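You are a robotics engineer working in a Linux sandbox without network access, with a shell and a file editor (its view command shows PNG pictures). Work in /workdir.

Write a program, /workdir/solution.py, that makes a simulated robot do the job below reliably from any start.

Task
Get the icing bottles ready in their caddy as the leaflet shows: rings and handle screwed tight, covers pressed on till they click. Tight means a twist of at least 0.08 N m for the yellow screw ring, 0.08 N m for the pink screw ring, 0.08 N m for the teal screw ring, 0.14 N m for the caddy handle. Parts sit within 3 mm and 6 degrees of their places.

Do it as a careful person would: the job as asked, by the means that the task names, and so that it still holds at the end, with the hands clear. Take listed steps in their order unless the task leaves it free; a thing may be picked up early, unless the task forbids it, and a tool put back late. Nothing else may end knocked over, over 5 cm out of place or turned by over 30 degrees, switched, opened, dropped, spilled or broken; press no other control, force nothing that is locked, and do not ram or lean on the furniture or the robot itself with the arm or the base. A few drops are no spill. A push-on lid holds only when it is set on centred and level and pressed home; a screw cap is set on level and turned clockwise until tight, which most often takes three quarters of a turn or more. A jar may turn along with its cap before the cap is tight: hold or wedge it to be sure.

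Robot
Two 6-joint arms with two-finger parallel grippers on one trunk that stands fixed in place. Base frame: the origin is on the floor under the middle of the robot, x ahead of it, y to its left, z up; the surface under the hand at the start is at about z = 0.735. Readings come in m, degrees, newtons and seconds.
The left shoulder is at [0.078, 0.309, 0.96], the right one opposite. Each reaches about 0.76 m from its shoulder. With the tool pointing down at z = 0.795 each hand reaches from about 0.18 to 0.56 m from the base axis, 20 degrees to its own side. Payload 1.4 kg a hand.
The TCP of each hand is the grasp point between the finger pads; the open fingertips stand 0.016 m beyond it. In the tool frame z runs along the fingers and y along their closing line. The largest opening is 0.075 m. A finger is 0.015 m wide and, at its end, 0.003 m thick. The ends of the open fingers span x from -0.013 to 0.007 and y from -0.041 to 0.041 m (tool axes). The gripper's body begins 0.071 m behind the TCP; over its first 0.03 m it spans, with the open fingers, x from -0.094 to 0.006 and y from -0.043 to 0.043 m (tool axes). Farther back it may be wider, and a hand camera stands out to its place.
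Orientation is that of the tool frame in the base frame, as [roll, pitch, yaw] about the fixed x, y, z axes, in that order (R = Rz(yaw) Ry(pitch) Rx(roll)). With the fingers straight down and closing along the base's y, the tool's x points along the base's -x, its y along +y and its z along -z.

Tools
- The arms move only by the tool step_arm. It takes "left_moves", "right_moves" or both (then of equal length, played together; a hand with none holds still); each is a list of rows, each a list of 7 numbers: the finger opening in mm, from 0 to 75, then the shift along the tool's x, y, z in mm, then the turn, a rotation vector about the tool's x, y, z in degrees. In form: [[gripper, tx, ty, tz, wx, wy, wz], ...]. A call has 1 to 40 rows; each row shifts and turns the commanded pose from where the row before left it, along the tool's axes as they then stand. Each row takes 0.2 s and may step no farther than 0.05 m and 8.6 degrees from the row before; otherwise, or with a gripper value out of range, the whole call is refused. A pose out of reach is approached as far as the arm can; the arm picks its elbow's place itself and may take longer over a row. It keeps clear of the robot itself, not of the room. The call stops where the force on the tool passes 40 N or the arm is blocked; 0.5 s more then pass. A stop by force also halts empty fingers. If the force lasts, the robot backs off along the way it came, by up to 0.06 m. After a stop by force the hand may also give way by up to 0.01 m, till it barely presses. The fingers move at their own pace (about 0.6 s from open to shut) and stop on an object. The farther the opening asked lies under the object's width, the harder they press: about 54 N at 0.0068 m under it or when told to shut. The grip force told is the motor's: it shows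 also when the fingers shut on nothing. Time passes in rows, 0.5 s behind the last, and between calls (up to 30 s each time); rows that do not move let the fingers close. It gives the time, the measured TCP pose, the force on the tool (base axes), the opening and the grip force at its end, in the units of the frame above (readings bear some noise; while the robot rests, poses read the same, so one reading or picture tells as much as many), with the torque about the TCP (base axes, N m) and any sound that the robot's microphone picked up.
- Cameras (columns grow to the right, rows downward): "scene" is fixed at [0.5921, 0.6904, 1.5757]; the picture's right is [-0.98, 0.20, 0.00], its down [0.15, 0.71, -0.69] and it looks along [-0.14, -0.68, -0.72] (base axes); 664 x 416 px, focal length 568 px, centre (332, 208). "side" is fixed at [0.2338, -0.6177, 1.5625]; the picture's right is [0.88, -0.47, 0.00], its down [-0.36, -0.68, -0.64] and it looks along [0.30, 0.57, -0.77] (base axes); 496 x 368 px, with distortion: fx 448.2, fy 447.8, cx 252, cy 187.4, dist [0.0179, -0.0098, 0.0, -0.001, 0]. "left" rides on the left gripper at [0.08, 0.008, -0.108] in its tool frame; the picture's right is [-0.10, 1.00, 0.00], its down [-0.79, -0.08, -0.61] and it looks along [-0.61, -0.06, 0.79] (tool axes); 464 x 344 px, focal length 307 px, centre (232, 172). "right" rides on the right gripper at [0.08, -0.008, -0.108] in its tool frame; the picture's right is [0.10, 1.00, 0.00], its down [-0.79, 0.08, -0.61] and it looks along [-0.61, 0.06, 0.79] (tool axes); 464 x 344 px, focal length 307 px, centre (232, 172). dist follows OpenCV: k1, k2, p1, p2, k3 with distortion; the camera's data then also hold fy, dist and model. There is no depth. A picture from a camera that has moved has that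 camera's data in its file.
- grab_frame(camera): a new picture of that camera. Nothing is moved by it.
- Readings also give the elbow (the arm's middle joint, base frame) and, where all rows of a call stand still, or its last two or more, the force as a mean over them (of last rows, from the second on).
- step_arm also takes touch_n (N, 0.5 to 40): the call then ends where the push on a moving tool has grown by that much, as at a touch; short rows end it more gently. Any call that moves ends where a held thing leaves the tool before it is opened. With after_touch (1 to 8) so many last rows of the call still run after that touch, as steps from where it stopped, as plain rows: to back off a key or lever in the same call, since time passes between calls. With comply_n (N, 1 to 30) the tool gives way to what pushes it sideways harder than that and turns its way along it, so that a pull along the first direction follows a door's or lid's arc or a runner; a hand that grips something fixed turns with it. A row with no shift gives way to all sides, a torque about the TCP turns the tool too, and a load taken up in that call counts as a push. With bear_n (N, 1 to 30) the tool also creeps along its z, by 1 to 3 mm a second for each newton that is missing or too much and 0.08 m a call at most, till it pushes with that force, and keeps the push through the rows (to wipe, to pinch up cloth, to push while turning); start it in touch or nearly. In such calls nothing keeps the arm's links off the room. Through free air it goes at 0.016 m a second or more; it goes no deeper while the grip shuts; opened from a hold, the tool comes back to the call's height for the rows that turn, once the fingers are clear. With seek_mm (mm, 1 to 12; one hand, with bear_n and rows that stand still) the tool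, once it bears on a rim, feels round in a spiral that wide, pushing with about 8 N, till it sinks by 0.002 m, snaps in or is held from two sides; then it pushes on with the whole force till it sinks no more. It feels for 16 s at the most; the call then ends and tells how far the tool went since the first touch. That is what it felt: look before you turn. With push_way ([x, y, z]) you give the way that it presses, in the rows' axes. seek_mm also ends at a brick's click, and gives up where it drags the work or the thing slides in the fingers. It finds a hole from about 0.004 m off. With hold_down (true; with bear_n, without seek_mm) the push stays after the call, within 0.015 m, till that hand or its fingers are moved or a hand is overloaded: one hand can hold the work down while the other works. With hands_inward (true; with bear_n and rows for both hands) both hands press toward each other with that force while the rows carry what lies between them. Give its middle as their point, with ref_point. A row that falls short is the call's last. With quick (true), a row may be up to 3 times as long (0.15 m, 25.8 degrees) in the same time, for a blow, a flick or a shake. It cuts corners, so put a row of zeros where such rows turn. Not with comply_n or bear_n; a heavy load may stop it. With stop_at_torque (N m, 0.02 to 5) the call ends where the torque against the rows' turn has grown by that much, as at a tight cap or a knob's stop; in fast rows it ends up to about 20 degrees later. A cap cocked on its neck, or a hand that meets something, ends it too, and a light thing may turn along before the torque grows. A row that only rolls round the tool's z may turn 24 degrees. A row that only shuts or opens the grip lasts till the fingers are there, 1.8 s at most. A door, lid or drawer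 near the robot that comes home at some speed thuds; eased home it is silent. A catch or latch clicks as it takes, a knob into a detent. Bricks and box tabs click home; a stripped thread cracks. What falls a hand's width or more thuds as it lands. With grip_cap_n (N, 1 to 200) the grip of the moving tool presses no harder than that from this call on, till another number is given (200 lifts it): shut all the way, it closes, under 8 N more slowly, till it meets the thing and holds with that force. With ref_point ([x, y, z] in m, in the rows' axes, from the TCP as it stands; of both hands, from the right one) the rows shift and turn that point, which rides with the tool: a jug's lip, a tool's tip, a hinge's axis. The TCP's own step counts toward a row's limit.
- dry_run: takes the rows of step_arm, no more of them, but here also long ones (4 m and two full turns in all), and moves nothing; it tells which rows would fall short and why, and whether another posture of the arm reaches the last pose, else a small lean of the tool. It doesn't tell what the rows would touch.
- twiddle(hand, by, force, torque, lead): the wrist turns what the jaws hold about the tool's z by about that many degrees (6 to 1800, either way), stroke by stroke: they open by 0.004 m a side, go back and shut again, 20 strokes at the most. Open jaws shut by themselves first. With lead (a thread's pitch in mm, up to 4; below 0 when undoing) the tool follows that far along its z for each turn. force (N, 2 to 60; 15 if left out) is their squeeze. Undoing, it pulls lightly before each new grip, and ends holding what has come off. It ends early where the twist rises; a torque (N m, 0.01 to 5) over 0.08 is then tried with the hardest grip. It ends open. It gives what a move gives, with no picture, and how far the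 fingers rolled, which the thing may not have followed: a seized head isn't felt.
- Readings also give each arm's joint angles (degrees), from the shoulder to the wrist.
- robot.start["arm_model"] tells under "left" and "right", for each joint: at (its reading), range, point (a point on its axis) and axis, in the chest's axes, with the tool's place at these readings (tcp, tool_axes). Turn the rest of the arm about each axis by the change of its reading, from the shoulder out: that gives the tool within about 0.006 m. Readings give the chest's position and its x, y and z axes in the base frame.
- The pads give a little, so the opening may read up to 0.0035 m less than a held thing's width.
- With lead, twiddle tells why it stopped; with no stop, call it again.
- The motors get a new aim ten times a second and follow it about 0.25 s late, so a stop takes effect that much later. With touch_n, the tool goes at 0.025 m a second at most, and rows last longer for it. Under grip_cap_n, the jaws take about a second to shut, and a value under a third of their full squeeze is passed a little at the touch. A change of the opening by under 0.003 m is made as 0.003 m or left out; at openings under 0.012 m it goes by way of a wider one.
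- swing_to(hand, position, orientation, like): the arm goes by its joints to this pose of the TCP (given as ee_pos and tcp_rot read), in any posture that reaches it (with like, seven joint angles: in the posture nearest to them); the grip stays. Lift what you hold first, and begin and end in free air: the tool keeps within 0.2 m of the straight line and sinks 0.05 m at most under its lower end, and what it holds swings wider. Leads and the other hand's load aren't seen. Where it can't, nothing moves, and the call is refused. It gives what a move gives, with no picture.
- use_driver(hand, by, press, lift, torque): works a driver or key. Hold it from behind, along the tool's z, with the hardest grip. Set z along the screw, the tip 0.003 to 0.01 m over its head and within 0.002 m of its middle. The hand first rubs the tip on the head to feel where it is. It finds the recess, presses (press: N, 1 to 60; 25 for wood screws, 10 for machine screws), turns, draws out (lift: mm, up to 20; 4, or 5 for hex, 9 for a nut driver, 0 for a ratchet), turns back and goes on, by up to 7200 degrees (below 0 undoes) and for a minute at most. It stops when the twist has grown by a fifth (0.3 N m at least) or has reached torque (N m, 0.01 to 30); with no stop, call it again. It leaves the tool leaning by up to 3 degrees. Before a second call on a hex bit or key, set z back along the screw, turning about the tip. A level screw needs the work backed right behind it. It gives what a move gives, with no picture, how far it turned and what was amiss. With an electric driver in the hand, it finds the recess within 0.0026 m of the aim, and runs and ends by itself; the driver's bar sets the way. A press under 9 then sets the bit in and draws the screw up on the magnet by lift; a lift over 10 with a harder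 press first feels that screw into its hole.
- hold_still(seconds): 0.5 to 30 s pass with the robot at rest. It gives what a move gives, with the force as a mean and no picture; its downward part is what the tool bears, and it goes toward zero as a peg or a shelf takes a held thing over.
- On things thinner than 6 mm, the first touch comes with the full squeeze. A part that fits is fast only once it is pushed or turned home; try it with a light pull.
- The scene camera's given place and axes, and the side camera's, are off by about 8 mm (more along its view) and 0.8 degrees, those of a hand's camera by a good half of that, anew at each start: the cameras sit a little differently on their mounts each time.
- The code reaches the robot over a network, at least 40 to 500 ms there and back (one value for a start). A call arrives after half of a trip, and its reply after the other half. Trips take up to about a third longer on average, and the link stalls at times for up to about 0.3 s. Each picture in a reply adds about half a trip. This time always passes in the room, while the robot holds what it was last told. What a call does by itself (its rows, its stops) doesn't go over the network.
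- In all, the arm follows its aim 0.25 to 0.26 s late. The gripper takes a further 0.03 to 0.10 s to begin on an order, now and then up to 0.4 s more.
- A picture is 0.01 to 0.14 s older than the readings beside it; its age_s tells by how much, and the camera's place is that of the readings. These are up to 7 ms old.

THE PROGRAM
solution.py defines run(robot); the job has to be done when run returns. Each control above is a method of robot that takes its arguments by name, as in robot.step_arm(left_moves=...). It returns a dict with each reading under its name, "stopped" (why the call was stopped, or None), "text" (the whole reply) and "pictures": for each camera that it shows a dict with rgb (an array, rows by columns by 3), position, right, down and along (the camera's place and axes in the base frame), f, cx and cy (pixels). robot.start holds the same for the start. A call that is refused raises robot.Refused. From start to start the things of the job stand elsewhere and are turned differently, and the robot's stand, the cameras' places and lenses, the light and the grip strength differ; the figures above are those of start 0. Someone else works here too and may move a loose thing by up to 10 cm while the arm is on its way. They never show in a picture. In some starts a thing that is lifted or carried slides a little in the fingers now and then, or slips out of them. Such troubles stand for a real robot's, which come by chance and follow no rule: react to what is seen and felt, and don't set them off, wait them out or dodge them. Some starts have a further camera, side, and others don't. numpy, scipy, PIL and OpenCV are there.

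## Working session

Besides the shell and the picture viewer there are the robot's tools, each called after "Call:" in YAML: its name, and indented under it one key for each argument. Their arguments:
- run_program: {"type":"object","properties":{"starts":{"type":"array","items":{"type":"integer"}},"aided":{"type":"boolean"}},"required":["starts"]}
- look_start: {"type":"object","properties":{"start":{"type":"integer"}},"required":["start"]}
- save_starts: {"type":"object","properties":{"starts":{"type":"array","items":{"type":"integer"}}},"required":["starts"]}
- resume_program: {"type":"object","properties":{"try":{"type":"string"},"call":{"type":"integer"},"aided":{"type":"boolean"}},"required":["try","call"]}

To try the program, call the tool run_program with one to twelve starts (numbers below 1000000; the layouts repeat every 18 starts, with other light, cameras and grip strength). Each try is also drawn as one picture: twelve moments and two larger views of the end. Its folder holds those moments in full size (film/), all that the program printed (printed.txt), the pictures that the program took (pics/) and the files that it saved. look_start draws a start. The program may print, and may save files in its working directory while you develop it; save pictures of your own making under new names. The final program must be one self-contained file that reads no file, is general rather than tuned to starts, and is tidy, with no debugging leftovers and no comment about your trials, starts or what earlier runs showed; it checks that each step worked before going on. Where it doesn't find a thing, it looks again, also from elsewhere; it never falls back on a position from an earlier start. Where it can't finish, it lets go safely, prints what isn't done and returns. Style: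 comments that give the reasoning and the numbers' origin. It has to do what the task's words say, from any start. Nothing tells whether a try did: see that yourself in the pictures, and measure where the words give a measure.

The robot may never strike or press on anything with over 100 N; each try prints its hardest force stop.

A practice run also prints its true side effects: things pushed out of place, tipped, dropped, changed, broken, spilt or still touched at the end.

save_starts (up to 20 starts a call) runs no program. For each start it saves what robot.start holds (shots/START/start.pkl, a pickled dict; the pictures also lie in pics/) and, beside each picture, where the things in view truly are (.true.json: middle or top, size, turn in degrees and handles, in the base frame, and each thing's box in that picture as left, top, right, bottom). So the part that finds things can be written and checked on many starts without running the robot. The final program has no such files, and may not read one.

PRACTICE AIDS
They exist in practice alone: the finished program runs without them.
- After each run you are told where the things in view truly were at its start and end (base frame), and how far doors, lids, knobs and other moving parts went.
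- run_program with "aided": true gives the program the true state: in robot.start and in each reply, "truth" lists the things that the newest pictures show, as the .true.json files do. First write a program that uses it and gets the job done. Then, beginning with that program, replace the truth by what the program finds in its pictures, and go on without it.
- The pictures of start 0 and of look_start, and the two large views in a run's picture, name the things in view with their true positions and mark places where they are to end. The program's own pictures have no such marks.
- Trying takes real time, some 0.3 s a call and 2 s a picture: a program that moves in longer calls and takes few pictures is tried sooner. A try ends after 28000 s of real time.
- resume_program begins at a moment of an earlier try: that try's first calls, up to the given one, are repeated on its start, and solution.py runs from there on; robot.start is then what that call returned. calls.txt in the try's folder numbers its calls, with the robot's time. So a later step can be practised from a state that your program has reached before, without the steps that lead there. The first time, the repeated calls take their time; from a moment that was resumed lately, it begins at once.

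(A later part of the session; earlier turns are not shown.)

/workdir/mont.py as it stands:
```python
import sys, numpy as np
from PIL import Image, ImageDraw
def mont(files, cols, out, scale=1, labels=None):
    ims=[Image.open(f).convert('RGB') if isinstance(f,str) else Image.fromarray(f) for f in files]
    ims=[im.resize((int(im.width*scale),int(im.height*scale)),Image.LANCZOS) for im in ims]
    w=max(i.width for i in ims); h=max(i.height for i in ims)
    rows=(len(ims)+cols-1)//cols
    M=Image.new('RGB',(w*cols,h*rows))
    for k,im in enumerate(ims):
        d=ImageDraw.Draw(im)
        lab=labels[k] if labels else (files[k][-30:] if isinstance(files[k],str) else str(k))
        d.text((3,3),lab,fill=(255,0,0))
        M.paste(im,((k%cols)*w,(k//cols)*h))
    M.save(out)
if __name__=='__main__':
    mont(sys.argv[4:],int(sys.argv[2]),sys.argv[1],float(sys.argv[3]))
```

View /workdir/tmp/a.png

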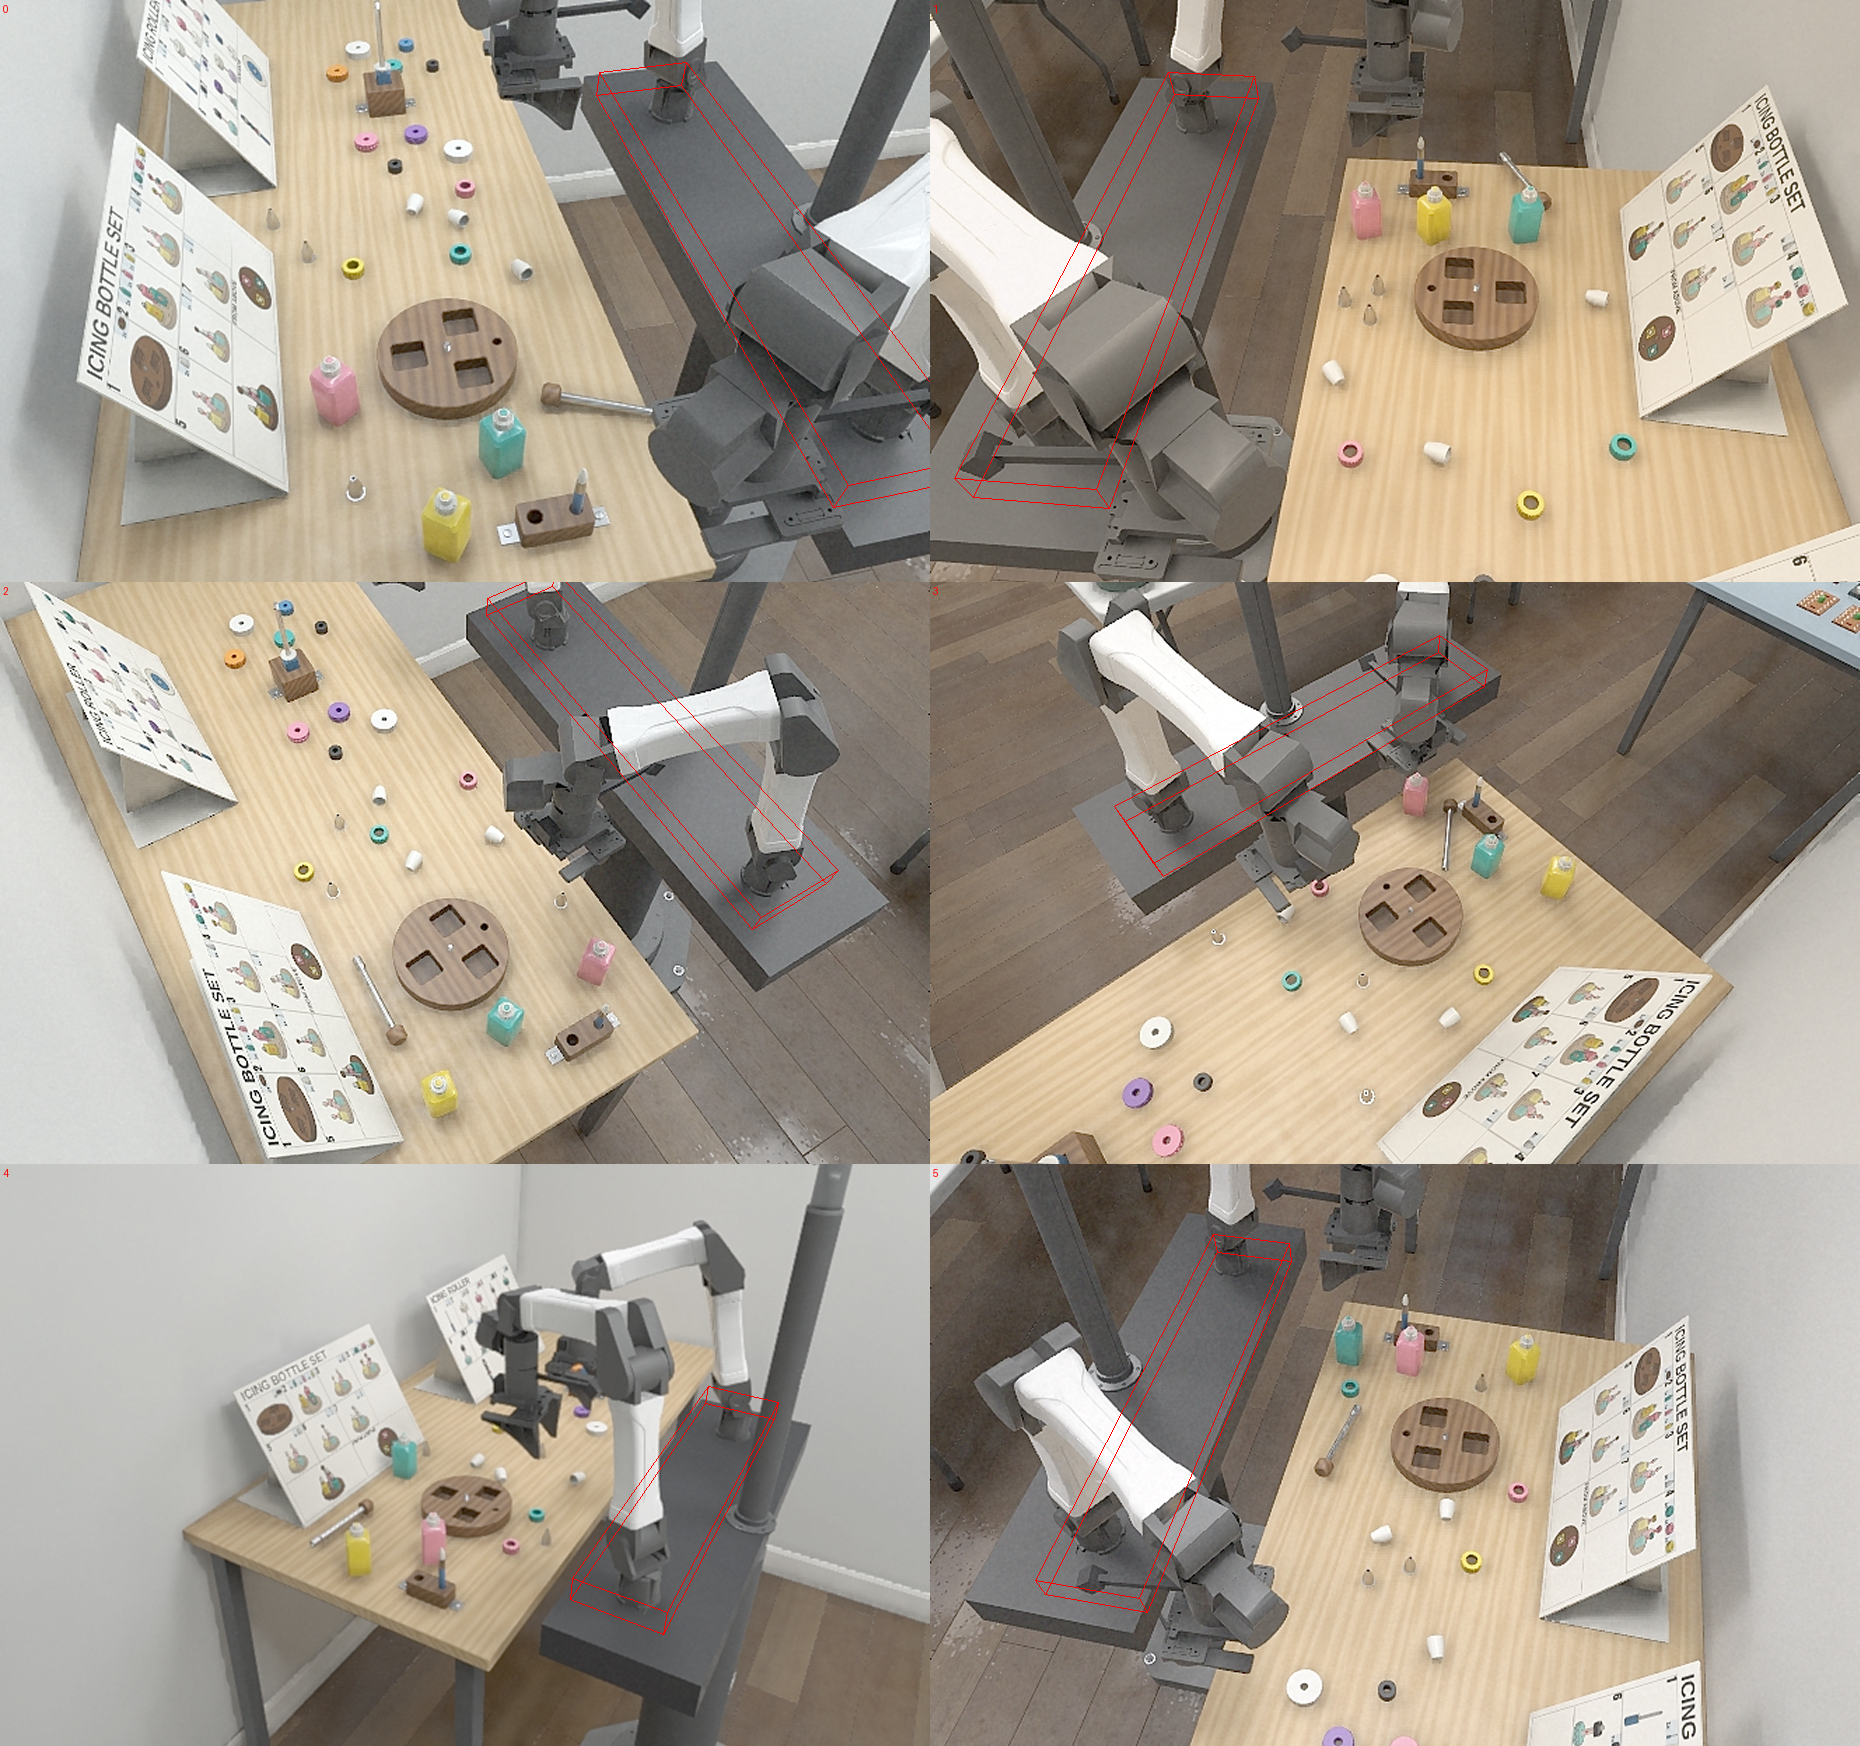

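```bash
cd /workdir && ls -la . src tmp runs && cat src/geo.py
```

```text
.:
total 168
drwxr-xr-x  8 agent agent 4096 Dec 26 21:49 .
drwxr-xr-x 22 root  root  4096 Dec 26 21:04 ..
-rw-r--r--  1 agent agent 2037 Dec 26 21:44 c1.py
-rw-r--r--  1 agent agent 1677 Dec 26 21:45 c2.py
-rw-r--r--  1 agent agent 4562 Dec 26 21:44 dev.py
-rw-r--r--  1 agent agent 3519 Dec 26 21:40 f1.py
-rw-r--r--  1 agent agent 1450 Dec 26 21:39 f2.py
-rw-r--r--  1 agent agent  923 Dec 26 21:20 g1.py
-rw-r--r--  1 agent agent 1116 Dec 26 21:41 g10.py
-rw-r--r--  1 agent agent  708 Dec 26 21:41 g11.py
-rw-r--r--  1 agent agent 1301 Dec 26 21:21 g2.py
-rw-r--r--  1 agent agent 1847 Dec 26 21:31 g3.py
-rw-r--r--  1 agent agent  695 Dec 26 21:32 g4.py
-rw-r--r--  1 agent agent 2425 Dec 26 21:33 g5.py
-rw-r--r--  1 agent agent  958 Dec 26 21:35 g5base.py
-rw-r--r--  1 agent agent 2536 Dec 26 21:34 g6.py
-rw-r--r--  1 agent agent 1129 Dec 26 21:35 g7.py
-rw-r--r--  1 agent agent  927 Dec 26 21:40 g8.py
-rw-r--r--  1 agent agent 1591 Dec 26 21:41 g9.py
-rw-r--r--  1 agent agent 1330 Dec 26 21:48 h1.py
-rw-r--r--  1 agent agent  674 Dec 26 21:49 h2.py
-rw-r--r--  1 agent agent 1381 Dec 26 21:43 k1.py
-rw-r--r--  1 agent agent 1611 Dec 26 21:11 kin0.py
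-rw-r--r--  1 agent agent  785 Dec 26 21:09 mont.py
drwxr-xr-x  2 agent agent 4096 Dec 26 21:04 pics
drwxr-xr-x 11 agent agent 4096 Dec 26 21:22 runs
-rw-r--r--  1 agent agent 1345 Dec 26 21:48 s1.py
-rw-r--r--  1 agent agent 3127 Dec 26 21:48 s2.py
drwxr-xr-x 20 agent agent 4096 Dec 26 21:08 shots
-rw-r--r--  1 agent agent 6997 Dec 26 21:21 solution.py
drwxr-xr-x  2 agent agent 4096 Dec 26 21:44 src
drwxr-xr-x  3 agent agent 4096 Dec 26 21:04 start0
-rw-r--r--  1 agent agent  940 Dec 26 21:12 t_kin.py
drwxr-xr-x  2 agent agent 4096 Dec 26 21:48 tmp
-rw-r--r--  1 agent agent  760 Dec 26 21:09 truths.py
-rw-r--r--  1 agent agent  805 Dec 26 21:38 v1.py
-rw-r--r--  1 agent agent  636 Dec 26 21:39 x1.py
-rw-r--r--  1 agent agent  534 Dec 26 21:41 x2.py
-rw-r--r--  1 agent agent  372 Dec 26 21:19 zoom.py

runs:
total 44
drwxr-xr-x 11 agent agent 4096 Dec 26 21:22 .
drwxr-xr-x  8 agent agent 4096 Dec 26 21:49 ..
drwxr-xr-x  3 agent agent 4096 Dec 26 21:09 002_start4
drwxr-xr-x  4 agent agent 4096 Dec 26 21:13 003_start0
drwxr-xr-x  4 agent agent 4096 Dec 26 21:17 004_start1
drwxr-xr-x  4 agent agent 4096 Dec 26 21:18 004_start12
drwxr-xr-x  4 agent agent 4096 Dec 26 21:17 004_start3
drwxr-xr-x  4 agent agent 4096 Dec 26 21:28 005_start1
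drwxr-xr-x  4 agent agent 4096 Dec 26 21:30 005_start12
drwxr-xr-x  4 agent agent 4096 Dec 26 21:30 005_start3
drwxr-xr-x  4 agent agent 4096 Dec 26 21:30 005_start7

src:
total 60
drwxr-xr-x 2 agent agent  4096 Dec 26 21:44 .
drwxr-xr-x 8 agent agent  4096 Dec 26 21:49 ..
-rw-r--r-- 1 agent agent  3009 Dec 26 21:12 exp0.py
-rw-r--r-- 1 agent agent  3942 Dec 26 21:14 exp1.py
-rw-r--r-- 1 agent agent  1697 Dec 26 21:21 exp2.py
-rw-r--r-- 1 agent agent  1979 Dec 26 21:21 expbase.py
-rw-r--r-- 1 agent agent  9166 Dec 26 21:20 fit0.py
-rw-r--r-- 1 agent agent  2803 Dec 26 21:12 geo.py
-rw-r--r-- 1 agent agent   518 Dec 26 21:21 spy.py
-rw-r--r-- 1 agent agent 12651 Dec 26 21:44 vis.py

tmp:
total 224592
drwxr-xr-x 2 agent agent      4096 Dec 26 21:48 .
drwxr-xr-x 8 agent agent      4096 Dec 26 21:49 ..
-rw-r--r-- 1 agent agent   4313252 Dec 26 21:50 a.png
-rw-r--r-- 1 agent agent   3483846 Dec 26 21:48 b.png
-rw-r--r-- 1 agent agent   4174176 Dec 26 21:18 c.png
-rw-r--r-- 1 agent agent      2278 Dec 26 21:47 cal.pkl
-rw-r--r-- 1 agent agent  32576682 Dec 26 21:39 fg.pkl
-rw-r--r-- 1 agent agent  40036922 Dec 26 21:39 fingers.pkl
-rw-r--r-- 1 agent agent      6335 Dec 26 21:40 mounts.pkl
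-rw-r--r-- 1 agent agent 139039214 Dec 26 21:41 rand.pkl
-rw-r--r-- 1 agent agent    808232 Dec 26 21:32 recs.pkl
-rw-r--r-- 1 agent agent    197865 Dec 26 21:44 recs2.pkl
-rw-r--r-- 1 agent agent   1315110 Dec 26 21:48 s_bot.png
-rw-r--r-- 1 agent agent   1011517 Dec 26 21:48 s_bru.png
-rw-r--r-- 1 agent agent    956867 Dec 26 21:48 s_cov.png
-rw-r--r-- 1 agent agent   1157221 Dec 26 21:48 s_han.png
-rw-r--r-- 1 agent agent    369772 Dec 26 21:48 s_noz.png
-rw-r--r-- 1 agent agent    483330 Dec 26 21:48 s_ring.png
import math
import numpy as np
import cv2
from scipy.spatial.transform import Rotation

TABLE_Z = 0.735
UP = np.array([0.0, 0.0, 1.0])


def unit(v):
    v = np.asarray(v, float)
    return v / np.linalg.norm(v)


def rotvec(w):
    return cv2.Rodrigues(np.asarray(w, float).reshape(3, 1))[0]


def logrot(R):
    return Rotation.from_matrix(R).as_rotvec()


def rot_x(a):
    c, s = math.cos(a), math.sin(a)
    return np.array([[1, 0, 0], [0, c, -s], [0, s, c]])


def rot_y(a):
    c, s = math.cos(a), math.sin(a)
    return np.array([[c, 0, s], [0, 1, 0], [-s, 0, c]])


def rot_z(a):
    c, s = math.cos(a), math.sin(a)
    return np.array([[c, -s, 0], [s, c, 0], [0, 0, 1]])


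def pose(R=None, p=(0, 0, 0)):
    T = np.eye(4)
    if R is not None:
        T[:3, :3] = R
    T[:3, 3] = p
    return T


def inv(T):
    return pose(T[:3, :3].T, -T[:3, :3].T @ T[:3, 3])


def apply(T, P):
    return np.asarray(P) @ T[:3, :3].T + T[:3, 3]


def wrap(a, period=2 * math.pi):
    return (a + period / 2) % period - period / 2


TOOL_DOWN = np.diag([-1.0, 1.0, -1.0])


def tool_rot(heading, tilt):
    """Closing line level; the fingers lean by tilt from straight down toward heading."""
    return rot_z(heading) @ rot_y(-tilt) @ TOOL_DOWN


BASE = {"left": np.array([0.06, 0.3, 0.96]), "right": np.array([0.06, -0.3, 0.96])}
SIDE = {"left": -1.0, "right": 1.0}
UPPER, FORE, FORE_BEND = 0.264, math.hypot(0.245, 0.06), math.atan2(0.06, 0.245)
LOW = np.radians([-148, -88, 2, -88, 2, -118])
HIGH = np.radians([173, 118, 175, 88, 178, 118])


def ik(hand, T):
    R = T[:3, :3]
    w = T[:3, 3] - R @ (0.044, 0, 0.1663) - BASE[hand]
    az = math.atan2(w[1], w[0])
    M = rot_z(-az) @ R @ TOOL_DOWN
    pitch = math.atan2(M[0, 2], M[2, 2])
    swing = -math.asin(max(-1, min(1, M[1, 2])))
    roll = math.atan2(M[1, 0], M[1, 1])
    r = math.hypot(w[0], w[1]) - 0.02 + 0.074 * math.sin(pitch)
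    h = w[2] + 0.074 * math.cos(pitch)
    d = math.hypot(r, h)
    c = (d * d - UPPER ** 2 - FORE ** 2) / (2 * UPPER * FORE)
    if abs(c) > 1:
        return None
    bend = math.acos(c)
    q2 = math.atan2(r, h) - math.atan2(FORE * math.sin(bend), UPPER + FORE * math.cos(bend))
    q4 = bend + FORE_BEND
    s = SIDE[hand]
    return np.array([s * az, q2, q4, math.pi + pitch - q2 - q4, math.pi / 2 - s * swing, -s * roll])


def fk_frames(hand, q):
    s = SIDE[hand]
    A = pose(rot_z(s * q[0]), BASE[hand])
    B = A @ pose(rot_y(q[1]), (0.02, 0, 0))
    C = B @ pose(rot_y(q[2] - math.pi / 2), (0, 0, UPPER))
    D = C @ pose(rot_y(q[3] - math.pi / 2), (0.245, 0, 0.06))
    E = D @ pose(rot_x(-s * (q[4] - math.pi / 2)), (0, 0, -0.074))
    F = E @ pose(rot_z(-s * q[5]))
    return [A, B, C, D, E, F, F @ pose(TOOL_DOWN, (-0.044, 0, -0.1663))]


def fk(hand, q):
    return fk_frames(hand, q)[-1]
```

```bash
cd /workdir && cat src/vis.py && cat dev.py && cat src/spy.py
```

```text
from scipy.spatial import ConvexHull
MM = 0.001
DEG = math.pi / 180


def joint_twists(hand, q):
    """Motion of the tool per radian of each joint: rows 0-2 at the origin, rows 3-5 the turn."""
    frames, s = fk_frames(hand, q), SIDE[hand]
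    axes = np.array([k * f[:3, i] for f, i, k in zip(frames, (2, 1, 1, 1, 0, 2), (s, 1, 1, 1, -s, -s))])
    return np.vstack([np.cross([f[:3, 3] for f in frames[:6]], axes).T, axes.T])


class Piece:
    """A bit of a part: a convex solid, a flat rim that faces one way, or an open line."""

    def __init__(self, verts, look, facing=None, line=False):
        self.verts, self.look, self.facing, self.line = np.asarray(verts, float) * MM, look, facing, line
        self.mid = self.verts.mean(0)
        self.radius = np.linalg.norm(self.verts - self.mid, axis=1).max()
        solid = facing is None and not line
        self.planes = np.unique(ConvexHull(self.verts).equations.round(5), axis=0) if solid else None


def lathe(profile, n=32, at=(0, 0)):
    a = np.arange(n) * 2 * math.pi / n
    return [(at[0] + r * math.cos(t), at[1] + r * math.sin(t), z) for r, z in profile for t in a]


def octagons(profile, at=(0, 0)):
    return [(at[0] + sx * a, at[1] + sy * b, z) for half, cut, z in profile for sx in (-1, 1) for sy in (-1, 1)
            for a, b in ((half, half - cut), (half - cut, half))]


class Frame:
    """A pose relative to a parent, with how far it may be off."""

    def __init__(self, local, parent=None, shape=(), mm=0, deg=0):
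        self.local, self.parent, self.shape = local.copy(), parent, shape
        self.expect(mm, deg)

    def expect(self, mm=0, deg=0):
        self.prior = self.local.copy()
        self.sigma = np.r_[np.broadcast_to(mm, 3) * MM, np.broadcast_to(deg, 3) * DEG]

    @property
    def T(self):
        return self.local if self.parent is None else self.parent.T @ self.local

    def unknowns(self):
        found = self.parent.unknowns() if self.parent else []
        if self.sigma.any():
            T = self.T
            R = T[:3, :3]
            found.append((self, np.block([[R, np.cross(T[:3, 3], R.T).T], [np.zeros((3, 3)), R]])))
        return found

    def offset(self):
        D = inv(self.prior) @ self.local
        return np.r_[D[:3, 3], logrot(D[:3, :3])]

    def shift(self, step):
        self.local = self.local @ pose(rotvec(step[3:]), step[:3])


class JointErrors:
    """How far one arm's joints truly stand from their readings."""

    def __init__(self, hand):
        self.hand, self.value, self.sigma = hand, np.zeros(6), np.zeros(6)

    def offset(self):
        return self.value

    def shift(self, step):
        self.value = self.value + step


class Posture:
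    """The tool's pose at given joint readings; it can be a Frame's parent."""

    def __init__(self, errors, q):
        self.errors, self.q, self.known = errors, q, None

    @property
    def T(self):
        if self.known is not self.errors.value:
            self.known = self.errors.value
            self.tool = fk(self.errors.hand, self.q + self.known)
        return self.tool

    def unknowns(self):
        e = self.errors
        return [(e, joint_twists(e.hand, self.q + e.value))] if e.sigma.any() else []


class Picture:
    def __init__(self, data, frame, gain=(1, 1, 1)):
        self.frame = frame
        self.f = data["f"]
        self.c = np.array([data["cx"], data["cy"]]) - 0.5
        self.raw = np.asarray(data["rgb"])
        self.rgb = cv2.GaussianBlur(self.raw.astype(np.float32) * np.float32(gain), (0, 0), 0.6)
        self.h, self.w = self.rgb.shape[:2]
        self.hiders = []
        self.maps = {}

    def project(self, P):
        Q = apply(inv(self.frame.T), P)
        return Q[..., :2] / np.maximum(Q[..., 2:], 1e-3) * self.f + self.c, Q[..., 2]

    def ray(self, uv):
        xy = (np.asarray(uv, float) - self.c) / self.f
        return np.concatenate([xy, np.ones(xy.shape[:-1] + (1,))], -1) @ self.frame.T[:3, :3].T

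    def on_level(self, uv, z):
        d, o = self.ray(uv), self.frame.T[:3, 3]
        return o + d * ((z - o[2]) / d[..., 2:])

    def sample(self, uv, image=None):
        uv = uv.astype(np.float32)
        return cv2.remap(self.rgb if image is None else image, uv[..., 0], uv[..., 1], cv2.INTER_LINEAR,
                         borderMode=cv2.BORDER_REPLICATE)

    def colour(self, name):
        if name not in self.maps:
            self.maps[name] = likeness(self, name)
        return self.maps[name]


def hidden_by(piece, eye, P, grow):
    """Which of the sight lines from eye to P (in the piece's frame) pass through the piece."""
    d = P - eye
    length = np.linalg.norm(d, axis=1)
    d = d / length[:, None]
    t = np.clip(d @ (piece.mid - eye), 0, length)
    near = np.linalg.norm(eye + d * t[:, None] - piece.mid, axis=1) < piece.radius + grow
    out = np.zeros(len(P), bool)
    if near.any():
        n = piece.planes[:, :3]
        gap = n @ eye + piece.planes[:, 3] - grow
        slope = d[near] @ n.T
        t = -gap / np.where(np.abs(slope) < 1e-9, 1e-9, slope)
        enter = np.where(slope < 0, t, 0).max(1).clip(0)
        leave = np.where(slope >= 0, t, np.inf).min(1)
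        out[near] = enter < np.minimum(leave, length[near] - 1 * MM - 3 * max(grow, 0))
    return out


def unhidden(pic, X, others):
    """Which of the points X lie in the picture with none of the other bodies before them."""
    uv, depth = pic.project(X)
    keep = (depth > 0.01) & (uv > 3).all(1) & (uv < (pic.w - 4, pic.h - 4)).all(1)
    eye = pic.frame.T[:3, 3]
    for other in others:
        if not keep.any():
            break
        M = inv(other.T)
        e, P = apply(M, eye), apply(M, X[keep])
        hid = np.zeros(len(P), bool)
        for piece in other.shape:
            if piece.planes is not None:
                hid |= hidden_by(piece, e, P, 1.2 * MM)
        keep[keep] = ~hid
    return keep


def outline(pic, body, others=(), spacing=2.0):
    """Visible outline points of a body: in its own frame, with outward picture normals and piece numbers."""
    T = body.T
    eye = apply(inv(T), pic.frame.T[:3, 3])
    P, N, K = [np.zeros((0, 3))], [np.zeros((0, 2))], [np.zeros(0, int)]
    for k, piece in enumerate(body.shape):
        if piece.look is None or piece.facing is not None and unit(eye - piece.mid) @ piece.facing < 0.15:
            continue
        uv, depth = pic.project(apply(T, piece.verts))
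        if depth.min() < 0.01:
            continue
        if piece.line:
            a = np.arange(len(uv) - 1)
            b = a + 1
        else:
            a = cv2.convexHull(uv.astype(np.float32), returnPoints=False).ravel()
            b = np.roll(a, -1)
        e = uv[b] - uv[a]
        length = np.linalg.norm(e, axis=1) + 1e-9
        run = np.r_[0, np.cumsum(length)]
        s = np.arange(spacing / 2, run[-1], max(spacing, run[-1] / 160))
        i = np.searchsorted(run, s) - 1
        t = ((s - run[i]) / length[i])[:, None]
        t = t * depth[a[i], None] / (t * depth[a[i], None] + (1 - t) * depth[b[i], None])
        points = piece.verts[a[i]] * (1 - t) + piece.verts[b[i]] * t
        seen = np.ones(len(s), bool)
        # A rim lies in its body's surface, so it is tested a little above that.
        probe = points if piece.facing is None else points + piece.facing * 1.5 * MM
        for own in body.shape:
            if own is not piece and own.planes is not None and not piece.line:
                seen &= ~hidden_by(own, eye, probe, -0.1 * MM)
        P.append(points[seen])
        N.append((np.column_stack([e[i, 1], -e[i, 0]]) / length[i, None])[seen])
        K.append(np.full(seen.sum(), k))
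    P, N, K = np.vstack(P), np.vstack(N), np.concatenate(K)
    keep = unhidden(pic, apply(T, P), [o for o in list(others) + pic.hiders if o is not body])
    return P[keep], N[keep], K[keep]


def edges_near(pic, body, uv, N, K, reach):
    """Along each outline normal: where the picture has edges, and how much each is like the part's."""
    step = 0.5
    s = np.arange(-reach - 2.5, reach + 2.6, step)
    line = uv[:, None] + N[:, None] * s[None, :, None]
    side = np.column_stack([N[:, 1], -N[:, 0]])[:, None]
    c = sum(pic.sample(line + side * k) for k in (-1, 0, 1)) / 3
    d = (c[:, 2:] - c[:, :-2])[:, 4:-4]
    g = np.linalg.norm(d, axis=2)
    contrast = g / (c.mean(2)[:, 5:-5] + 40)
    weight = contrast ** 2 / (contrast ** 2 + 0.07 ** 2) * (0.7 + 0.5 * np.minimum(contrast, 0.6))
    looks = np.array([piece.look for piece in body.shape])[K]
    for look in set(looks):
        rows = looks == look
        if look == "dark":
            weight[rows] *= d[rows].sum(2) > 0
        elif look != "any":
            m = pic.sample(line[rows], pic.colour(look))
            weight[rows] *= 0.1 + 0.9 * np.clip(m[:, :-10] - 0.8 * m[:, 10:], 0, 1)
    peak = (g[:, 1:-1] >= g[:, :-2]) & (g[:, 1:-1] > g[:, 2:])
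    bend = np.minimum(g[:, :-2] - 2 * g[:, 1:-1] + g[:, 2:], -1e-9)
    return s[6:-6] + step * np.clip(0.5 * (g[:, :-2] - g[:, 2:]) / bend, -1, 1), peak * weight[:, 1:-1]


def fit(pairs, others=(), reaches=(10, 6, 3, 2), noise=0.6):
    """Move all uncertain frames until each (picture, body) outline lies on the picture's edges."""
    index = {}
    for pic, body in pairs:
        for unknown, _ in pic.frame.unknowns() + body.unknowns():
            index.setdefault(unknown, 6 * len(index))
    sigma = np.concatenate([np.zeros(0)] + [u.sigma for u in index])
    for reach in reaches:
        found = []
        for pic, body in pairs:
            P, N, K = outline(pic, body, others)
            if len(P) < 3:
                found.append(None)
                continue
            uv, _ = pic.project(apply(body.T, P))
            found.append((P, N, K, uv) + edges_near(pic, body, uv, N, K, reach + 1))
        for width in (reach * 0.6, reach * 0.4, reach * 0.3):
            H, rhs, stats = np.eye(len(sigma)), np.zeros(len(sigma)), []
            for (pic, body), item in zip(pairs, found):
                if item is None:
                    stats.append(None)
                    continue
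                P, N, K, uv0, at, score = item
                X = apply(body.T, P)
                uv, depth = pic.project(X)
                miss = at - ((uv - uv0) * N).sum(1)[:, None]
                like = score / (1 + (miss / max(width, 0.6)) ** 2) ** 2
                best = np.arange(len(like)), like.argmax(1)
                r, w = miss[best], like[best]
                stats.append((uv, N, K, r, w, score[best]))
                pull = np.column_stack([N, -(N * (uv - pic.c)).sum(1) / pic.f]) * (pic.f / depth)[:, None]
                pull = pull @ pic.frame.T[:3, :3].T
                pull = np.hstack([pull, np.cross(X, pull)])
                moves = np.zeros((6, len(sigma)))
                for sign, frame in ((1, body), (-1, pic.frame)):
                    for unknown, twists in frame.unknowns():
                        moves[:, index[unknown]:index[unknown] + 6] += sign * twists
                moves *= sigma
                w = w / (max(noise, width * 0.5) ** 2 * 4)
                H += moves.T @ (pull.T @ (pull * w[:, None])) @ moves
                rhs += moves.T @ (pull.T @ (w * r))
            if index:
                off = np.concatenate([u.offset() for u in index]) / np.where(sigma > 0, sigma, np.inf)
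                step = np.linalg.solve(H, rhs - off) * sigma
                for unknown, k in index.items():
                    unknown.shift(step[k:k + 6])
    return stats


def camera_mount(hand):
    s = SIDE[hand]
    along = unit([-0.6093, 0.0595 * s, 0.7907])
    right = unit(np.cross([0, 0, 1], along)) * -1
    return pose(np.column_stack([right, np.cross(along, right), along]), (0.08, -0.008 * s, -0.108))


FINGER_EDGE = np.array([(-56.2, 2.7, -40), (-39.4, 1.55, -22), (-18, 0.1, 1.9), (-4.85, 0, 15.9), (6, 0, 16), (6, 2.8, 16),
                        (6.1, 7.55, -11), (6.3, 23.25, -49)])


def hand_shape(opening):
    shape = []
    for s in (1, -1):
        def place(points):
            return [(x, s * (t + opening / MM / 2), z) for x, t, z in points]
        shape.append(Piece(place(FINGER_EDGE[::s]), "dark", line=True))
        shape.append(Piece(place([(-5, 0, 16), (6, 0, 16), (6, 2.8, 16), (-5, 2.8, 16), (6, 7.6, -11), (6, 0, -11), (-29.5, 0, -11), (-29.5, 7, -11)]), None))
        shape.append(Piece(place([(6, 7.6, -11), (6, 0, -11), (-29.5, 0, -11), (-29.5, 7, -11), (6.3, 23.5, -49), (6.3, 23.5, -72), (6, 0, -72), (-94, 2, -72), (-94, 20, -72), (-66, 2, -49)]), None))
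    shape.append(Piece([(x, y, z) for x in (-94, 7) for y in (-48, 48) for z in (-61, -100)], None))
    return shape
import pickle,sys,json
def lib(*names):
    g={}
    for n in names: exec(compile(open('/workdir/src/%s.py'%n).read(),n,'exec'),g)
    return g
import numpy as np, cv2
from mont import mont
np.set_printoptions(precision=3,suppress=True,linewidth=170)
def load(run): return pickle.load(open(f'/workdir/runs/{run}/log.pkl','rb'))
def overlay(G,pic,bodies,others=(),box=None,out=640,flip=True,gamma=1.0):
    pts=[]
    for b in bodies:
        P,N,K=G['outline'](pic,b,others)
        if len(P): pts.append(pic.project(G['apply'](b.T,P))[0])
    pts=np.vstack(pts) if pts else np.zeros((0,2))
    if box is None: box=(0,0,pic.w,pic.h)
    if box=='auto':
        if len(pts)==0: box=(0,0,pic.w,pic.h)
        else:
            lo,hi=pts.min(0),pts.max(0); m=(lo+hi)/2; w=max(hi-lo)+24; box=(m[0]-w/2,m[1]-w/2,w,w)
    s=out/box[2]
    M=np.array([[s,0,-box[0]*s],[0,s,-box[1]*s]])
    im=cv2.warpAffine(np.ascontiguousarray((255*(pic.raw/255.)**gamma).astype('uint8')),M,(out,int(box[3]*s)),flags=cv2.INTER_CUBIC)
    for p in pts:
        q=(p-box[:2])*s
        cv2.circle(im,(int(q[0]*16),int(q[1]*16)),14,(255,0,0),-1,cv2.LINE_AA,4)
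    return np.ascontiguousarray(im[::-1,::-1]) if flip else im
def campose(G,d):
    u,_,v=np.linalg.svd(np.column_stack([d['right'],d['down'],d['along']])); return G['pose'](u@v,d['position'])
def hull_dist(uv,pts):
    a=cv2.convexHull(uv.astype(np.float32),returnPoints=False).ravel(); e=uv[np.roll(a,-1)]-uv[a]
    n=np.column_stack([e[:,1],-e[:,0]]); n/=np.linalg.norm(n,axis=1)[:,None]+1e-12
    return (pts@n.T-(uv[a]*n).sum(1)).max(1)
def bundle(G,groups,setshape,p,free,sig=2.0,rounds=4,reaches=(3,2),others=(),verbose=True):
    """groups: list of lists of (pic, body); setshape(p) rebuilds the shapes. Frames with sigma are private to a group."""
    p=np.array(p,float); apply=G['apply']
    for it in range(rounds):
        setshape(p); data=[]
        for pairs in groups:
            st=G['fit'](pairs,others,reaches)
            data.append([None if s is None else (s[0]+s[1]*s[3][:,None],s[2],s[4]) for s in st])
        def res(pairs,dat):
            out=[np.zeros(0)]
            for (pic,body),d in zip(pairs,dat):
                if d is None: continue
                r=np.zeros(len(d[0]))
                for k in np.unique(d[1]):
                    m=d[1]==k; r[m]=hull_dist(pic.project(apply(body.T,body.shape[k].verts))[0],d[0][m])
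                out.append(r*np.sqrt(d[2])/1.2)
            return np.concatenate(out)
        r0=[res(g,d) for g,d in zip(groups,data)]
        Jp=[[] for g in groups]
        for j in free:
            q=p.copy(); q[j]+=0.02; setshape(q)
            for k,(g,d) in enumerate(zip(groups,data)): Jp[k].append((res(g,d)-r0[k])/0.02)
        setshape(p); H=np.eye(len(free))/np.broadcast_to(sig,len(free))**2; b=np.zeros(len(free)); keep=[]
        for k,(g,d) in enumerate(zip(groups,data)):
            fr=[]
            for pic,body in g: fr+=list(dict.fromkeys(f for f,_ in pic.frame.unknowns()+body.unknowns() if f not in fr))
            Jx=[];off=[]
            for f in fr:
                D=G['inv'](f.prior)@f.local; o=np.r_[D[:3,3],G['logrot'](D[:3,:3])]
                for a in np.nonzero(f.sigma)[0]:
                    e=np.zeros(6); e[a]=1e-5; L=f.local; f.local=L@G['pose'](G['rotvec'](e[3:]),e[:3]); Jx.append((res(g,d)-r0[k])/1e-5*f.sigma[a]); f.local=L; off.append(o[a]/f.sigma[a])
            Jx=np.array(Jx).T.reshape(len(r0[k]),-1); A=np.array(Jp[k]).T; Hx=np.linalg.inv(Jx.T@Jx+np.eye(Jx.shape[1])); C=A.T@Jx; bx=-Jx.T@r0[k]-np.array(off)
            H+=A.T@A-C@Hx@C.T; b+=-A.T@r0[k]-C@Hx@bx
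        dp=np.linalg.solve(H,b); p[free]+=dp
        if verbose: print('rms %.3f'%np.sqrt(np.mean(np.concatenate(r0)**2)),p.round(2))
    print('sd',np.sqrt(np.diag(np.linalg.inv(H))).round(2)); setshape(p)
    return p
def coarse(G,pic,body,R=24):
    """shift the camera so that the outline lies on edges"""
    P,N,K=G['outline'](pic,body,spacing=4)
    if len(P)<5: return
    uv,_=pic.project(G['apply'](body.T,P))
    L=np.log(pic.rgb+25); gx=cv2.GaussianBlur(cv2.Sobel(L,cv2.CV_32F,1,0)/8,(0,0),1.2); gy=cv2.GaussianBlur(cv2.Sobel(L,cv2.CV_32F,0,1)/8,(0,0),1.2)
    sh=np.mgrid[-R:R+1,-R:R+1].reshape(2,-1).T.astype(float)
    q=uv[None]+sh[:,None]
    g=np.linalg.norm(pic.sample(q,gx)*N[None,:,:1]+pic.sample(q,gy)*N[None,:,1:],axis=2)
    s=sh[np.minimum(g,0.06).sum(1).argmax()]
    m=uv.mean(0); a,b=G['unit'](pic.ray(m+s)),G['unit'](pic.ray(m))
    T=pic.frame.local.copy(); T[:3,:3]=G['rotvec'](np.cross(a,b))@T[:3,:3]; pic.frame.local=T
import pickle, time as _time, traceback as _tb
class Spy:
    """development only: logs every call"""
    def __init__(s,robot):
        s._r=robot; s.start=robot.start; s.Refused=robot.Refused; s.log=[('start',{},dict(robot.start))]
    def note(s,tag,data=None): s.log.append(('note',tag,data))
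    def __getattr__(s,name):
        f=getattr(s._r,name)
        def call(**k):
            r=f(**k); s.log.append((name,k,dict(r))); return r
        return call
    def save(s): pickle.dump(s.log,open('log.pkl','wb'))
```

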